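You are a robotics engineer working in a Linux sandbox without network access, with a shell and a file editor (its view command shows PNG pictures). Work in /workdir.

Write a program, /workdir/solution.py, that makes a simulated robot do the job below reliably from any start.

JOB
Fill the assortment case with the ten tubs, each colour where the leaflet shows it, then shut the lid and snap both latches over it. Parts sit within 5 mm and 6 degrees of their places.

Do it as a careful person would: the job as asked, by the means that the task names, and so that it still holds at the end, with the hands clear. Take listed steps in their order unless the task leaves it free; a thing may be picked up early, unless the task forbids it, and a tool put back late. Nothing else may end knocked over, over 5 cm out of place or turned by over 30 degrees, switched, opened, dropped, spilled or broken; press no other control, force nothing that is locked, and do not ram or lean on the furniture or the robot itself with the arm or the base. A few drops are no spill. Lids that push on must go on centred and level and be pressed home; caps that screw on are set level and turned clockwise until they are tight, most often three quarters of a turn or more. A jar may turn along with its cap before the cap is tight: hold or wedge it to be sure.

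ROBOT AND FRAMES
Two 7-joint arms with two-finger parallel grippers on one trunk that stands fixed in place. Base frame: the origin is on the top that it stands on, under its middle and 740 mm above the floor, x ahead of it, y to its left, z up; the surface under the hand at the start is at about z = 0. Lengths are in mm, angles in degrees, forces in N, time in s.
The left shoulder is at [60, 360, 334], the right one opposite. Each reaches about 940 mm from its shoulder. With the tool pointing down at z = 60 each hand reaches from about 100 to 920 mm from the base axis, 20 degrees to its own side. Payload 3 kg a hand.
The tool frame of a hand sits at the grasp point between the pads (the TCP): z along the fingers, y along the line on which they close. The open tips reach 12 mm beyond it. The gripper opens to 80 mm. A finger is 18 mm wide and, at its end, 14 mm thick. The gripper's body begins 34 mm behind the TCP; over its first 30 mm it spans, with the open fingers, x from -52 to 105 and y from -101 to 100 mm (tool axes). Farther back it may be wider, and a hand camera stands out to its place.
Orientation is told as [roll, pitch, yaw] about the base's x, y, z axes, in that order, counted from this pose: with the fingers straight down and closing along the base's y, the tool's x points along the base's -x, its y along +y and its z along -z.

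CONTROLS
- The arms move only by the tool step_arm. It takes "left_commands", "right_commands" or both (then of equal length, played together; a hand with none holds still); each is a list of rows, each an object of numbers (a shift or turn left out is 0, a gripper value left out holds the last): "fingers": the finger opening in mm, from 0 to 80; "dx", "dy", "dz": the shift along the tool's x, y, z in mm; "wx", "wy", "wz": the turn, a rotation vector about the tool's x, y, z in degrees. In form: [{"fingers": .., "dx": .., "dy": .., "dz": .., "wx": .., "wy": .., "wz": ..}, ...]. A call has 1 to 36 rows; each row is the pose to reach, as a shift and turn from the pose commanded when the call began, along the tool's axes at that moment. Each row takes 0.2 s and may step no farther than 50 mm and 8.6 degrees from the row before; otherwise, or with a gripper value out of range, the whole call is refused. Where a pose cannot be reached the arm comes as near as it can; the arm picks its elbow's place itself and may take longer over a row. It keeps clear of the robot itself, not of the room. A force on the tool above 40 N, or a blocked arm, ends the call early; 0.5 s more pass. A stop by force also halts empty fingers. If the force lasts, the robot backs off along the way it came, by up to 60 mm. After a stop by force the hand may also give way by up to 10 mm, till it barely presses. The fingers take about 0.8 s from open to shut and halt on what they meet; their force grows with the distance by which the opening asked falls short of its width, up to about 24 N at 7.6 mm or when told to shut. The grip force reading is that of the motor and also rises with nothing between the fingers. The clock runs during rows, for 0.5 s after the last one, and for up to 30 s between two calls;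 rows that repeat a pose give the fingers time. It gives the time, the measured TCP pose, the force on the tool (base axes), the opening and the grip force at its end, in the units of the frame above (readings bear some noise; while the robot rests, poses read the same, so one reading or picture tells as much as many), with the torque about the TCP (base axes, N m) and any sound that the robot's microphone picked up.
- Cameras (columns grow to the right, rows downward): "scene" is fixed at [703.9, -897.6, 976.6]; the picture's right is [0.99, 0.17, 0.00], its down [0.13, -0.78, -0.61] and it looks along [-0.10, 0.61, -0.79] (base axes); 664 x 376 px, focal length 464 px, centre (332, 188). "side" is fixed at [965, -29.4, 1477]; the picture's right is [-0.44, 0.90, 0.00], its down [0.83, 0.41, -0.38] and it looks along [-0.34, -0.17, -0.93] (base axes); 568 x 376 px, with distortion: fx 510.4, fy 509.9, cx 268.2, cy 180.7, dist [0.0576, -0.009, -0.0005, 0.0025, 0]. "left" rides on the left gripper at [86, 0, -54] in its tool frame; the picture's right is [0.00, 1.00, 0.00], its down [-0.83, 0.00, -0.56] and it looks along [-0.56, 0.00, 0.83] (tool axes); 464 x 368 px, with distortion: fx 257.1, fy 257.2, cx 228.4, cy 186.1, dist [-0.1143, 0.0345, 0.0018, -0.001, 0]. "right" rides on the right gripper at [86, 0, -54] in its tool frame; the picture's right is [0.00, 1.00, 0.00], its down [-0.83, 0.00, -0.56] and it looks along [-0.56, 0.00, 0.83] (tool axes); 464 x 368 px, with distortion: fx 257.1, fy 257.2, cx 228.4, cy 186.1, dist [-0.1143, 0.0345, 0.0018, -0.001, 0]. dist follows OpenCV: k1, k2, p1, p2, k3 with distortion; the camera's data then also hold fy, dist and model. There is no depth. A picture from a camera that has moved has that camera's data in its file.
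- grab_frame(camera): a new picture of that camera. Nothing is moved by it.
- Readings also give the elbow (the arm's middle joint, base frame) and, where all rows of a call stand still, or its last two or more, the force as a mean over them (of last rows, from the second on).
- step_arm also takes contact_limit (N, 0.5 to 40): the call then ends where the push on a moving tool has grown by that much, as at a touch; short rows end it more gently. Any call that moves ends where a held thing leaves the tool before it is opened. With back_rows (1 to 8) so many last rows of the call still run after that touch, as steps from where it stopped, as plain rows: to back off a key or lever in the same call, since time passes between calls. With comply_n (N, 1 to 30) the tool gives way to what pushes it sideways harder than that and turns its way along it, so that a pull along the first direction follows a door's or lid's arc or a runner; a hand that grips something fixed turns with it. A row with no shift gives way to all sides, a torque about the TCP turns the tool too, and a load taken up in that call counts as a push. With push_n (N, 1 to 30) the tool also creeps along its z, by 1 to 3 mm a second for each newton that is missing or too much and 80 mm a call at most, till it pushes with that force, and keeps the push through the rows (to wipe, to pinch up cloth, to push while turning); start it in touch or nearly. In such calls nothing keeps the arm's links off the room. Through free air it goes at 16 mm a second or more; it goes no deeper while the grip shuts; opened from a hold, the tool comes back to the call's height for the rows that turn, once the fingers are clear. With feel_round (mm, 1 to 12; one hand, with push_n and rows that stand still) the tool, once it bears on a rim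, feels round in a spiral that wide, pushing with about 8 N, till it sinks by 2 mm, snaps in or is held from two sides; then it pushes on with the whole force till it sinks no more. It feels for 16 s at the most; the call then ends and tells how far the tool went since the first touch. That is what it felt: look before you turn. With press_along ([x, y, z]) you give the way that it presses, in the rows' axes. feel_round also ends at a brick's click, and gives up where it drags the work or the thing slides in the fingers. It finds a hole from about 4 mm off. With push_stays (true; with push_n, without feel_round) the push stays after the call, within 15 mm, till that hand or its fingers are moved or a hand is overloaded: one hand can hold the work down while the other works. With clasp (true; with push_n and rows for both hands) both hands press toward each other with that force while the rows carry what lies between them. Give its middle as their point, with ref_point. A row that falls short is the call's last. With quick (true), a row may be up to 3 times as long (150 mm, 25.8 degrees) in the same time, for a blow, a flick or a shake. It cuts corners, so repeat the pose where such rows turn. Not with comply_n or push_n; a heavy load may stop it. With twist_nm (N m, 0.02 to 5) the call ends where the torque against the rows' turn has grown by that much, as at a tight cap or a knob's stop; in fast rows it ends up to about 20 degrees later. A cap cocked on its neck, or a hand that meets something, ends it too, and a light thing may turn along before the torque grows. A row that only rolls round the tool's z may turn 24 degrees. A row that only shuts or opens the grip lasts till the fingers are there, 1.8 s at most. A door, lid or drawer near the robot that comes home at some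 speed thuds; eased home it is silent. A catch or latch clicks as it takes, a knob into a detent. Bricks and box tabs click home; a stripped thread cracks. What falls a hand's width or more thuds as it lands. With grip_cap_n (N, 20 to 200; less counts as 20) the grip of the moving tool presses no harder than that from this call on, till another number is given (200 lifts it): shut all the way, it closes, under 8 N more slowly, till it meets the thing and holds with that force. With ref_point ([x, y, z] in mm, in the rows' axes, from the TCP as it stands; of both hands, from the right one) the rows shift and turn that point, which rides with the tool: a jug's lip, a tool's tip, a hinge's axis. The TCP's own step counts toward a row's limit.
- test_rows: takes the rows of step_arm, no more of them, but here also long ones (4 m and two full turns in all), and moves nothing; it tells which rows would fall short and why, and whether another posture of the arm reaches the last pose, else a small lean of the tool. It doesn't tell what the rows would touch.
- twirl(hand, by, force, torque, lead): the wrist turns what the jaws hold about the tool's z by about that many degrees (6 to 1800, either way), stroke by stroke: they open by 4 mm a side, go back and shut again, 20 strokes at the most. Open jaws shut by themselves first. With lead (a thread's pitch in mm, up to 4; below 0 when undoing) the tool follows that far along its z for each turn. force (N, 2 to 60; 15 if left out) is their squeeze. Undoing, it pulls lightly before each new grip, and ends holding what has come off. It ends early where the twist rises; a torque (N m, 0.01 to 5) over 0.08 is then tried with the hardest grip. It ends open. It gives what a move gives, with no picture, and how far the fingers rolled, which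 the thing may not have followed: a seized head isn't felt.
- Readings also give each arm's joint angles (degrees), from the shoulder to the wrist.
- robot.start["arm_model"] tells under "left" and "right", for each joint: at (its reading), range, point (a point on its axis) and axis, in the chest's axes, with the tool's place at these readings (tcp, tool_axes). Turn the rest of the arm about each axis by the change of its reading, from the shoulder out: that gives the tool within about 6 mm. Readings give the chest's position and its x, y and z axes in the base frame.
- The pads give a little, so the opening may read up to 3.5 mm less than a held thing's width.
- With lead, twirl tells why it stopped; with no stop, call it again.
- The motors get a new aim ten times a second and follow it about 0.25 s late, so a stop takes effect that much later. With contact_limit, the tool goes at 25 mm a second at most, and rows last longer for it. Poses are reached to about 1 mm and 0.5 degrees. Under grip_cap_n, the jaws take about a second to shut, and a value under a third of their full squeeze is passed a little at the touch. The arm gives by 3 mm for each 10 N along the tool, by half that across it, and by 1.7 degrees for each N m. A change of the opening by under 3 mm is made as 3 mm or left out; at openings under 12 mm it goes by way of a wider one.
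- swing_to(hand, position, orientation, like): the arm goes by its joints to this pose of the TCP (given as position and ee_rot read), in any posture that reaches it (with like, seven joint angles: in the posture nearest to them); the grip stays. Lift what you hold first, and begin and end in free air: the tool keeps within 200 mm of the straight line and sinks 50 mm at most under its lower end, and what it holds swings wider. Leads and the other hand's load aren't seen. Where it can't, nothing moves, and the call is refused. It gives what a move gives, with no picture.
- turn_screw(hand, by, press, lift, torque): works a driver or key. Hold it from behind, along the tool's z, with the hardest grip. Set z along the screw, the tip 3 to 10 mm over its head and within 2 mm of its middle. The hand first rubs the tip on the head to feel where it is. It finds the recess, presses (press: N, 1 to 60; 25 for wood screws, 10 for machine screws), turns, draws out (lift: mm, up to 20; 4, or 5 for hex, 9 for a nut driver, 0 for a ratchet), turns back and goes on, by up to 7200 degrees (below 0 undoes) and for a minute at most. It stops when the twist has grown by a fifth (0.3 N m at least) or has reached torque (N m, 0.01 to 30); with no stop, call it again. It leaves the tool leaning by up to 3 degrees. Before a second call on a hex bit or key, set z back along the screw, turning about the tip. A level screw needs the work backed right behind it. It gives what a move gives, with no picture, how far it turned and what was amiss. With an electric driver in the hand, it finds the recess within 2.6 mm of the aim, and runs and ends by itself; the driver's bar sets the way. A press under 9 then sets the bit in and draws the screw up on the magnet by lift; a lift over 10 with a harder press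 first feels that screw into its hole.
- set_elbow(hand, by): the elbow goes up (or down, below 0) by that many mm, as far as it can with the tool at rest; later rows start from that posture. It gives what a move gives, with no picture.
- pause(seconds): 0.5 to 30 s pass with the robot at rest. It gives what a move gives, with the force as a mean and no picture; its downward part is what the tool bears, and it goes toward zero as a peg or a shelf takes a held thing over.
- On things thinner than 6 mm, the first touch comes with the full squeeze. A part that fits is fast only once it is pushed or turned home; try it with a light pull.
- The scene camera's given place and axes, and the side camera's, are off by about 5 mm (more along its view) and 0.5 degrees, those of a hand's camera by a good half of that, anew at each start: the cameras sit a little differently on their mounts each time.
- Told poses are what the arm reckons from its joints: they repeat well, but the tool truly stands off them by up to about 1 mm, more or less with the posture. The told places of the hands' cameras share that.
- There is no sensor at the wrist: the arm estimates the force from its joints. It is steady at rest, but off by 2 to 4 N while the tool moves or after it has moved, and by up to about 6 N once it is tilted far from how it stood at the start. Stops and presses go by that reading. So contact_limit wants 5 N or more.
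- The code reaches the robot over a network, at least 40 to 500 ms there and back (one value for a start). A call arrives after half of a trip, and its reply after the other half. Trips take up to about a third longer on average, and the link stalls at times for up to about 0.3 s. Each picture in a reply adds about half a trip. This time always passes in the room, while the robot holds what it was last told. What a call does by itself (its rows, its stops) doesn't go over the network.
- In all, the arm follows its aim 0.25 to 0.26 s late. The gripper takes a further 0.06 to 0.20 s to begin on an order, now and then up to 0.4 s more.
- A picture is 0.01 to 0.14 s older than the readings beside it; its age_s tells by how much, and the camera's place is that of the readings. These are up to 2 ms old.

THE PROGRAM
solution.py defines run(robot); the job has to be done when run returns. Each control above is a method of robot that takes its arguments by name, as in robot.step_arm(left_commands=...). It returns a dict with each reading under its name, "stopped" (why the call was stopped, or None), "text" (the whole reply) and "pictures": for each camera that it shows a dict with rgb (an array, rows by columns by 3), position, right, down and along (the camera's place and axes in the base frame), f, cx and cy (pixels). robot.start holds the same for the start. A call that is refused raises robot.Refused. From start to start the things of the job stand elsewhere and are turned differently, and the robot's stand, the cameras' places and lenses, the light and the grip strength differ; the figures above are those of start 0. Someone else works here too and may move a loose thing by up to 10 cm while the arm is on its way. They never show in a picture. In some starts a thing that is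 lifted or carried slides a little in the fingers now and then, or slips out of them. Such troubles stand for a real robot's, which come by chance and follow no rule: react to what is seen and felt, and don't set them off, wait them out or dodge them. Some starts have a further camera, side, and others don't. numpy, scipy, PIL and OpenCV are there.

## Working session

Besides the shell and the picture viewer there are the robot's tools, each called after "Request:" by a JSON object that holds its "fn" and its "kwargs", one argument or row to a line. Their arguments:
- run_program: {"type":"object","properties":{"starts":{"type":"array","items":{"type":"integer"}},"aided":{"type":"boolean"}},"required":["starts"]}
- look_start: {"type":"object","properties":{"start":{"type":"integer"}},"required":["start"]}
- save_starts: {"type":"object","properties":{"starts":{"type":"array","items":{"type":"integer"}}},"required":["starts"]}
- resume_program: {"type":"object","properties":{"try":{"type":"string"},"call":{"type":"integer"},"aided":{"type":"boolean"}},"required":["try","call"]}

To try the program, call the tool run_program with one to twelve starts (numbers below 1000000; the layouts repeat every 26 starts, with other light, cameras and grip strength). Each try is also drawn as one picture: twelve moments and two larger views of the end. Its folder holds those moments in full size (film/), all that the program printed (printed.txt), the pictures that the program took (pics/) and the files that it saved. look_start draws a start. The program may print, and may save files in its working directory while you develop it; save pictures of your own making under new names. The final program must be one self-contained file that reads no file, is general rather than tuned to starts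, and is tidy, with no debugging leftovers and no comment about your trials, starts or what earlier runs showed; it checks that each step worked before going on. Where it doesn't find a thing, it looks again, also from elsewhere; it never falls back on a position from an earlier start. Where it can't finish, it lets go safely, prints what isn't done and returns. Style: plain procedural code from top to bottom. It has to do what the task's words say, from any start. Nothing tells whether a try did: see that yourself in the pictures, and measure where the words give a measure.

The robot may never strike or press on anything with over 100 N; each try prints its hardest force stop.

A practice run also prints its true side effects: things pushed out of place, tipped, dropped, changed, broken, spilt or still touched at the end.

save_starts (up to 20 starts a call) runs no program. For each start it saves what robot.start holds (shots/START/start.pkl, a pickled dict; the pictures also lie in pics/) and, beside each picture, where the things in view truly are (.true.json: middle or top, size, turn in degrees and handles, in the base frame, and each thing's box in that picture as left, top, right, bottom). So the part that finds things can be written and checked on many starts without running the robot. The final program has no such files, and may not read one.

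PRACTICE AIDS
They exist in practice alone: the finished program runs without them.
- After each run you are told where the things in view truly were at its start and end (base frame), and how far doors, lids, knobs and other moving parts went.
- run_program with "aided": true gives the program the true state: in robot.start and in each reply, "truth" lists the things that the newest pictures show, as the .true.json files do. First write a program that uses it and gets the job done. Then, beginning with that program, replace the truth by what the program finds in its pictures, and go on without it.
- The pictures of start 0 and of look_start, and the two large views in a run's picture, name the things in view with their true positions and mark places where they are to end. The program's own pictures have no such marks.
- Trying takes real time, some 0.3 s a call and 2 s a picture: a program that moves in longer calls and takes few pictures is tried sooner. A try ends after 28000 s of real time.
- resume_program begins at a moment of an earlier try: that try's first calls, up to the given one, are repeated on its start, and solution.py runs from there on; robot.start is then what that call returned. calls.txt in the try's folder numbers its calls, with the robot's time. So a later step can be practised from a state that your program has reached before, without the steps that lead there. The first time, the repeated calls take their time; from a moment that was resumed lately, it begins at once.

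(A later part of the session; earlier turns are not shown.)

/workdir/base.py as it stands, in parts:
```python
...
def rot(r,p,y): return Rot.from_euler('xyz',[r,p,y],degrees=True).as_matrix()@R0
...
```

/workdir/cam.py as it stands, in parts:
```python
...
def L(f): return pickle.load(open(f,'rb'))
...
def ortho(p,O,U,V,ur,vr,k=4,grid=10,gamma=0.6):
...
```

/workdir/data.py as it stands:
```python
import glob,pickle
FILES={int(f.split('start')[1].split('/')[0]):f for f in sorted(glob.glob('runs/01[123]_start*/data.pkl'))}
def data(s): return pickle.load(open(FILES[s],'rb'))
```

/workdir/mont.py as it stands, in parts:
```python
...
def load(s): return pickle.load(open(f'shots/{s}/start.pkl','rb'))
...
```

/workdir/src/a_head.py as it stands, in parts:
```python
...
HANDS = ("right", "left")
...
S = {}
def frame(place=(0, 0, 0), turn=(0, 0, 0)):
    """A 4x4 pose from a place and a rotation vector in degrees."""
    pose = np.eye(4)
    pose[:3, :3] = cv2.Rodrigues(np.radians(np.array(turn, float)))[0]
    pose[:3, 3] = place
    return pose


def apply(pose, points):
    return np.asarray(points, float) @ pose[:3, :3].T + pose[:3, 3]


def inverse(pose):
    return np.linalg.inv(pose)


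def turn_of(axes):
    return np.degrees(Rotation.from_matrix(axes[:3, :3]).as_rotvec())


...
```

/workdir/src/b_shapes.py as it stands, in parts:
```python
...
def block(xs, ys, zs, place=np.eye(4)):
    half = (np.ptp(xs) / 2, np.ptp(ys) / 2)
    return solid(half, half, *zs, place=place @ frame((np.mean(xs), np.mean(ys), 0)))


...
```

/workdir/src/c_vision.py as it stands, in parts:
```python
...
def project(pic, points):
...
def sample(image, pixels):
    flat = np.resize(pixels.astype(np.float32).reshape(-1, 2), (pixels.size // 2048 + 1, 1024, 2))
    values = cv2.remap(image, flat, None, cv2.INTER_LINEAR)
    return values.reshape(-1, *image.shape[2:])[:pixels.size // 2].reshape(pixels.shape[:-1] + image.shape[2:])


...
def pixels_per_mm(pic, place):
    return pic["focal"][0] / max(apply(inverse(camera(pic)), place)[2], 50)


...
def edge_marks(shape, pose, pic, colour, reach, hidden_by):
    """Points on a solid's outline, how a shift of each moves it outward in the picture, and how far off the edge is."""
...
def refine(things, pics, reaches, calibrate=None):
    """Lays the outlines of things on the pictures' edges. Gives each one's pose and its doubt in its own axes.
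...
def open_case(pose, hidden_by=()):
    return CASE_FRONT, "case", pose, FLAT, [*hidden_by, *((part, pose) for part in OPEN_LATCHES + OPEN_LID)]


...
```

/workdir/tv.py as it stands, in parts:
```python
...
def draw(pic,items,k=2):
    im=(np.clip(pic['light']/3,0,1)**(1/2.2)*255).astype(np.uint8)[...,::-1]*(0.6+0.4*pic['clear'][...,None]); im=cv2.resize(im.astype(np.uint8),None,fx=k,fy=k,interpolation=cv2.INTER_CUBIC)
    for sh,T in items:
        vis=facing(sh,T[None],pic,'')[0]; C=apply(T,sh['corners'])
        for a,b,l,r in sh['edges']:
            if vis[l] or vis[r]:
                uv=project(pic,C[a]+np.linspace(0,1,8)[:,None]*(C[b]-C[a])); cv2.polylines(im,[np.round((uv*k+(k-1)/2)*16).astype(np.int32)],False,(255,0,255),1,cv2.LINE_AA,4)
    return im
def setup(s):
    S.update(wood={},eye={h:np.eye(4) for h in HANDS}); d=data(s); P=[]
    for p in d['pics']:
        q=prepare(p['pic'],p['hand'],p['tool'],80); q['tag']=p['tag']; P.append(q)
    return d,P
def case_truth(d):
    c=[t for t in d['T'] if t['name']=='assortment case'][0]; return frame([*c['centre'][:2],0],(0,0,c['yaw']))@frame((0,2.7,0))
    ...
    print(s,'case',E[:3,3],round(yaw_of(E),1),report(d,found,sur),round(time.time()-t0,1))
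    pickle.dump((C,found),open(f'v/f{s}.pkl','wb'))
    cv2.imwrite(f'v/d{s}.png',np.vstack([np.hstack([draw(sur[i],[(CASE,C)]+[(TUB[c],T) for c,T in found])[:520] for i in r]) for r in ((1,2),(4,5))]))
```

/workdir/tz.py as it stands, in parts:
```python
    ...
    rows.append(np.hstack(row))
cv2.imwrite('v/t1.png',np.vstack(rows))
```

```bash
cd /workdir; cat > tc.py <<'EOF'
from tv import *
import pickle
from collections import defaultdict
np.set_printoptions(precision=2)
def eye6(h): return np.r_[S['eye'][h][:3,3],turn_of(S['eye'][h])]
def things(C,found):
    lid=[(p,C) for p in OPEN_LID]
    return [open_case(C,[(TUB[c],T) for c,T in found])]+[(TUB[c],c,T,LOOSE,lid) for c,T in found]
res=defaultdict(list); diffs=defaultdict(list); save={}
for s in FILES:
    d,P=setup(s); C,found=pickle.load(open(f'v/f{s}.pkl','rb'))
    found=[(c,T) for c,T in found if T[2,2]>.8]
    for h in HANDS:
        mine=[p for p in P if p['hand']==h and p['tag']!='leaflet']; part=[p for p in mine if p['tag']!='tub']
        out={}
        for name,th,ps in (('case',things(C,found)[:1],part),('both',things(C,found),part),('all',things(C,found),mine)):
            S['eye'][h]=np.eye(4); r=refine(th,ps,(7,4,3,2,2),h); out[name]=eye6(h)
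        save[s,h]=(S['eye'][h],r[0][0],[(c,x[0]) for (c,_),x in zip(found,r[1:])])
        for k in ('case','both'): diffs[k].append(out[k]-out['all'])
        diffs['all'].append(out['all'])
        for (sh,col,_,_,hid),(T,_) in zip(th,r):
            if col=='case': diffs['casepos'].append((inverse(case_truth(d))@T)[:3,3])
            elif T[2,2]>.99:
                t=min(d['T'],key=lambda t:np.linalg.norm(T[:3,3]-t['centre'])); diffs['tubpos'].append(T[:3,3]-t['centre'])
            for p in mine:
                pts,pull,off,w=edge_marks(sh,T,p,col,2,hid); L=abs(apply(inverse(T),pts))
                if col=='case': key=np.where(L[:,2]<1,'bot',np.where(L[:,2]>50,'top','ver')); ax=np.where(L[:,0]>125.9,'end','front')
                else:
                    z=apply(inverse(T),pts)[:,2]; a=sh['corners'][6,0]
                    key=np.where(z<-21.9,'bot',np.where(z<21.9,'ver',np.where((L[:,0]<a-5)&(L[:,1]<20),'win','top'))); ax=np.where(np.isin(L[:,0].round(1),abs(sh['corners'][:,0]).round(1)),'x','y')
                near=pixels_per_mm(p,T[:3,3])>.85
                for k,a,o,pl in zip(key,ax,off,pull): res['case' if col=='case' else 'white' if col=='white' else 'tub',str(k),str(a),bool(near)].append(o)
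pickle.dump(save,open('v/cal.pkl','wb'))
for k,v in diffs.items(): print(k,'mean',np.mean(v,0),'sd',np.std(v,0),'max',abs(np.array(v)).max(0))
for k in sorted(res):
    if len(res[k])>300: print(k,len(res[k]),np.percentile(res[k],[25,50,75]))
EOF
time python3 tc.py
```

```text
case mean [ 0.34 -0.38  0.36 -0.01 -0.04  0.01] sd [1.19 1.82 0.62 0.18 0.16 0.12] max [4.17 6.77 1.61 0.71 0.58 0.38]
both mean [ 0.31  0.32  0.11  0.04 -0.04  0.  ] sd [0.3  0.26 0.34 0.04 0.04 0.03] max [1.18 0.81 1.11 0.1  0.13 0.07]
all mean [-0.06  0.26 -0.2  -0.05  0.05 -0.08] sd [1.96 1.49 2.96 0.18 0.15 0.28] max [4.26 3.16 6.7  0.39 0.45 0.83]
casepos mean [-0.15  0.26  0.38] sd [0.83 0.75 0.66] max [2.39 1.96 1.59]
tubpos mean [ 0.33  0.28 -0.24] sd [0.78 1.1  1.1 ] max [2.91 5.35 4.56]
('case', 'bot', 'end', False) 2274 [-0.59 -0.05  0.31]
('case', 'bot', 'front', False) 1779 [-0.77 -0.24  0.13]
('case', 'top', 'end', False) 10798 [-0.14  0.03  0.24]
('case', 'top', 'front', False) 6420 [-0.19 -0.02  0.15]
('case', 'ver', 'end', False) 1828 [0.03 0.17 0.34]
('tub', 'bot', 'x', False) 13676 [-0.63 -0.24  0.04]
('tub', 'bot', 'x', True) 4496 [-0.73 -0.34 -0.05]
('tub', 'bot', 'y', False) 10127 [-0.4   0.03  0.34]
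('tub', 'bot', 'y', True) 3662 [-0.29  0.15  0.42]
('tub', 'top', 'x', False) 21365 [-0.32 -0.15  0.  ]
('tub', 'top', 'x', True) 8646 [-0.37 -0.2  -0.04]
('tub', 'top', 'y', False) 18382 [-0.31 -0.15  0.02]
('tub', 'top', 'y', True) 7128 [-0.34 -0.16  0.02]
('tub', 'ver', 'y', False) 29370 [-0.89 -0.52 -0.17]
('tub', 'ver', 'y', True) 10560 [-1.11 -0.7  -0.32]
('tub', 'win', 'x', False) 22952 [-0.26 -0.04  0.23]
('tub', 'win', 'x', True) 8485 [-0.27 -0.05  0.21]
('tub', 'win', 'y', False) 16979 [-0.26 -0.05  0.2 ]
('tub', 'win', 'y', True) 6749 [-0.28 -0.06  0.16]
('white', 'top', 'x', False) 4159 [-0.19 -0.05  0.08]
('white', 'top', 'x', True) 1905 [-0.25 -0.1   0.05]
('white', 'top', 'y', False) 6238 [-0.22 -0.07  0.05]
('white', 'top', 'y', True) 3049 [-0.28 -0.14 -0.02]
('white', 'win', 'x', False) 2526 [-0.16 -0.    0.14]
('white', 'win', 'x', True) 1330 [-0.13  0.    0.17]
('white', 'win', 'y', False) 4803 [-0.16 -0.01  0.16]
('white', 'win', 'y', True) 2445 [-0.15 -0.02  0.11]
real	0m57.951s
user	1m28.457s
sys	0m0.271s
```

```bash
cd /workdir
cat > tl.py <<'EOF'
from tv import *
import pickle
cal=pickle.load(open('v/cal.pkl','rb')); ims=[]
sheet=block((-210,210),(0,297),(-2,0)); 
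for s in (0,7,9,11):
    d,P=setup(s); S['eye']={h:cal[s,h][0] for h in HANDS}; p=[p for p in P if p['tag']=='leaflet'][0]
    t=[t for t in d['T'] if 'leaflet' in t['name']][0]; B=frame([*t['centre'][:2],0],(0,0,t['yaw']))
    T=B@frame((0,-96.5,0),(63,0,0)); ps=[p]+[q for q in P if q['tag']=='case' and q['hand']=='left'][:1]
    T,dv=refine([(sheet,'case',T,(10,10,10,5,5,5),())],ps,(10,6,3,2,2))[0]; E=inverse(B)@T
    print(s,E[:3,3],turn_of(E),dv)
    u,v=np.meshgrid(np.arange(-220,220,.55),np.arange(150,-10,-.55))
    im=sample(p['light'],project(p,apply(T,np.stack([u,v,0*u],-1)))); im=(np.clip(im/2,0,1)**(1/2.2)*255).astype(np.uint8)[...,::-1].copy()
    for a in range(-200,220,20): cv2.line(im,(int((a+220)/.55),0),(int((a+220)/.55),8),(0,0,255)); cv2.putText(im,str(a),(int((a+220)/.55)-10,20),0,.3,(0,0,255))
    for a in range(0,150,20): cv2.line(im,(0,int((150-a)/.55)),(20,int((150-a)/.55)),(0,0,255)); cv2.putText(im,str(a),(0,int((150-a)/.55)-2),0,.3,(0,0,255))
    ims.append(np.hstack([im,cv2.resize(draw(p,[(sheet,T)],1),(367,im.shape[0]))]))
cv2.imwrite('v/t1.png',np.vstack(ims))
EOF
python3 tl.py
```

```text
0 [ -0.3 -97.    7.3] [61.  -0.9 -0.2] [0.2 0.2 0.5 0.3 0.1 0.1]
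7 [  1.1 -95.4   5.4] [62.3  0.6  0.1] [0.3 0.3 0.7 0.5 0.2 0.1]
9 [ -3.3 -97.9   6.1] [62.4 -2.7 -0.9] [0.3 1.  2.2 1.4 0.2 0.1]
11 [ -0.9 -97.7   6.5] [59.8  0.  -0.3] [0.3 0.3 0.6 0.3 0.2 0.1]
```

View /workdir/v/t1.png

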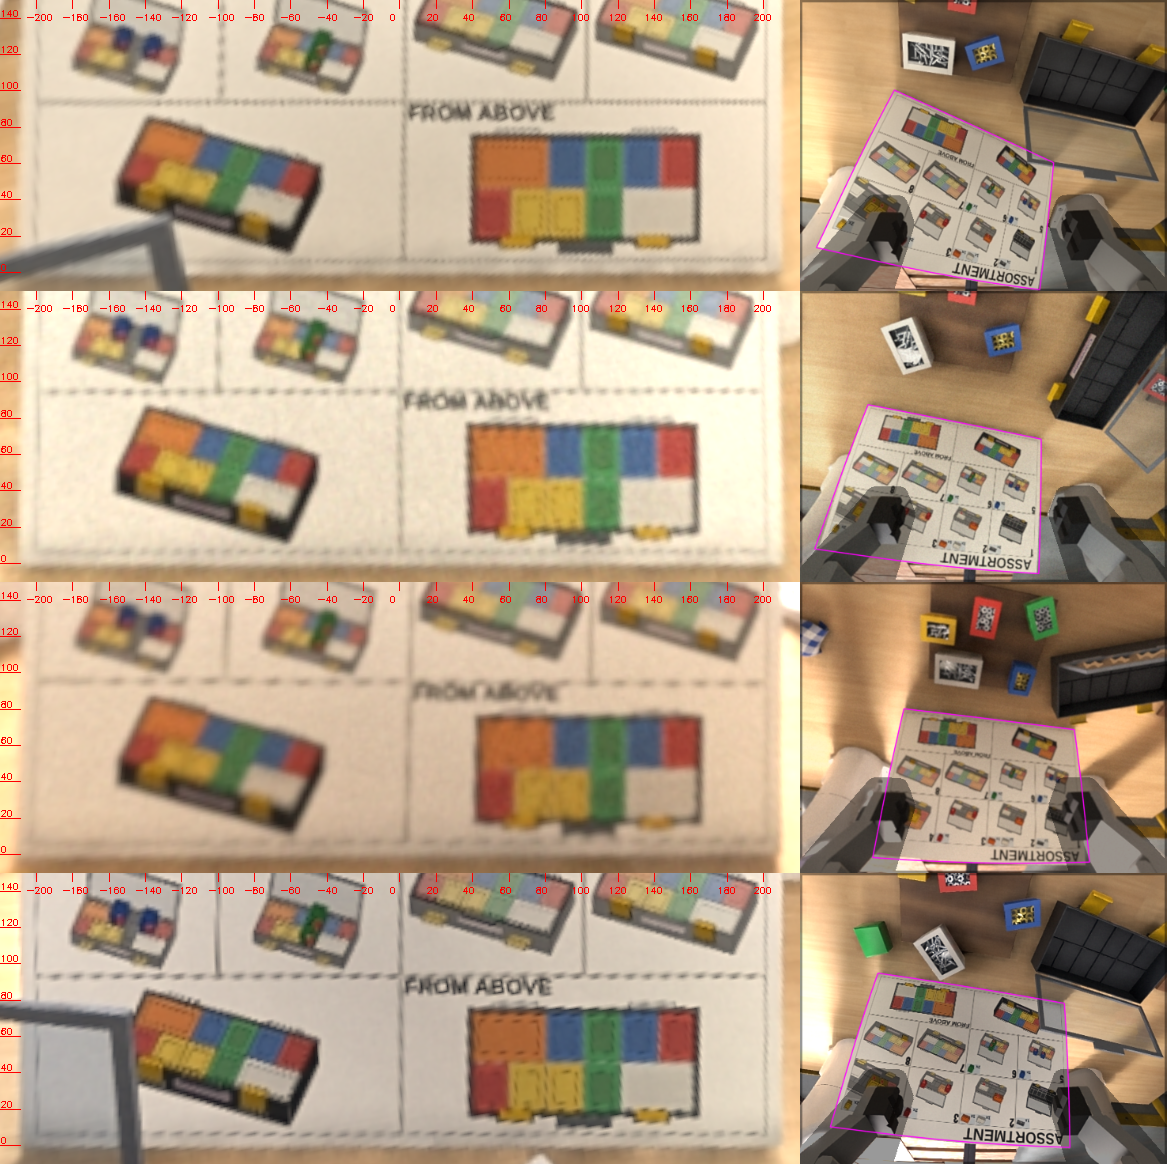

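```bash
cd /workdir; python3 - <<'EOF'
from cam import *
from base import rot
ims=[]
for D,n,ax in (('runs/006_start21/','h0',0),('runs/006_start21/','h1',1),('runs/005_start21/','h1',0),('runs/005_start21/','h3',0)):
    d=L(D+n+'.pkl'); st=d['state']; p=d['pic']; P=np.array(st['right_position']); Q=rot(*st['right_ee_rot'])
    v=P-p['position']; ax=int(abs(v@Q[:,0])>abs(v@Q[:,1])); print(n,ax,Q.T@v)
    ims.append(ortho(p,P,Q[:,ax],-Q[:,2],(-130,130),(-30,280),k=1.6,grid=20,gamma=1))
cv2.imwrite('v/t1.png',np.hstack(ims))
EOF
```

```text
h0 0 [-1.12164873e-01 -3.94100796e+02 -3.19000000e+01]
h1 1 [393.05308257  -1.18591329 -30.91404039]
h1 0 [  -2.99829201 -402.59554708  -27.38970088]
h3 1 [-86.41171799   0.3488538   54.30196401]
```

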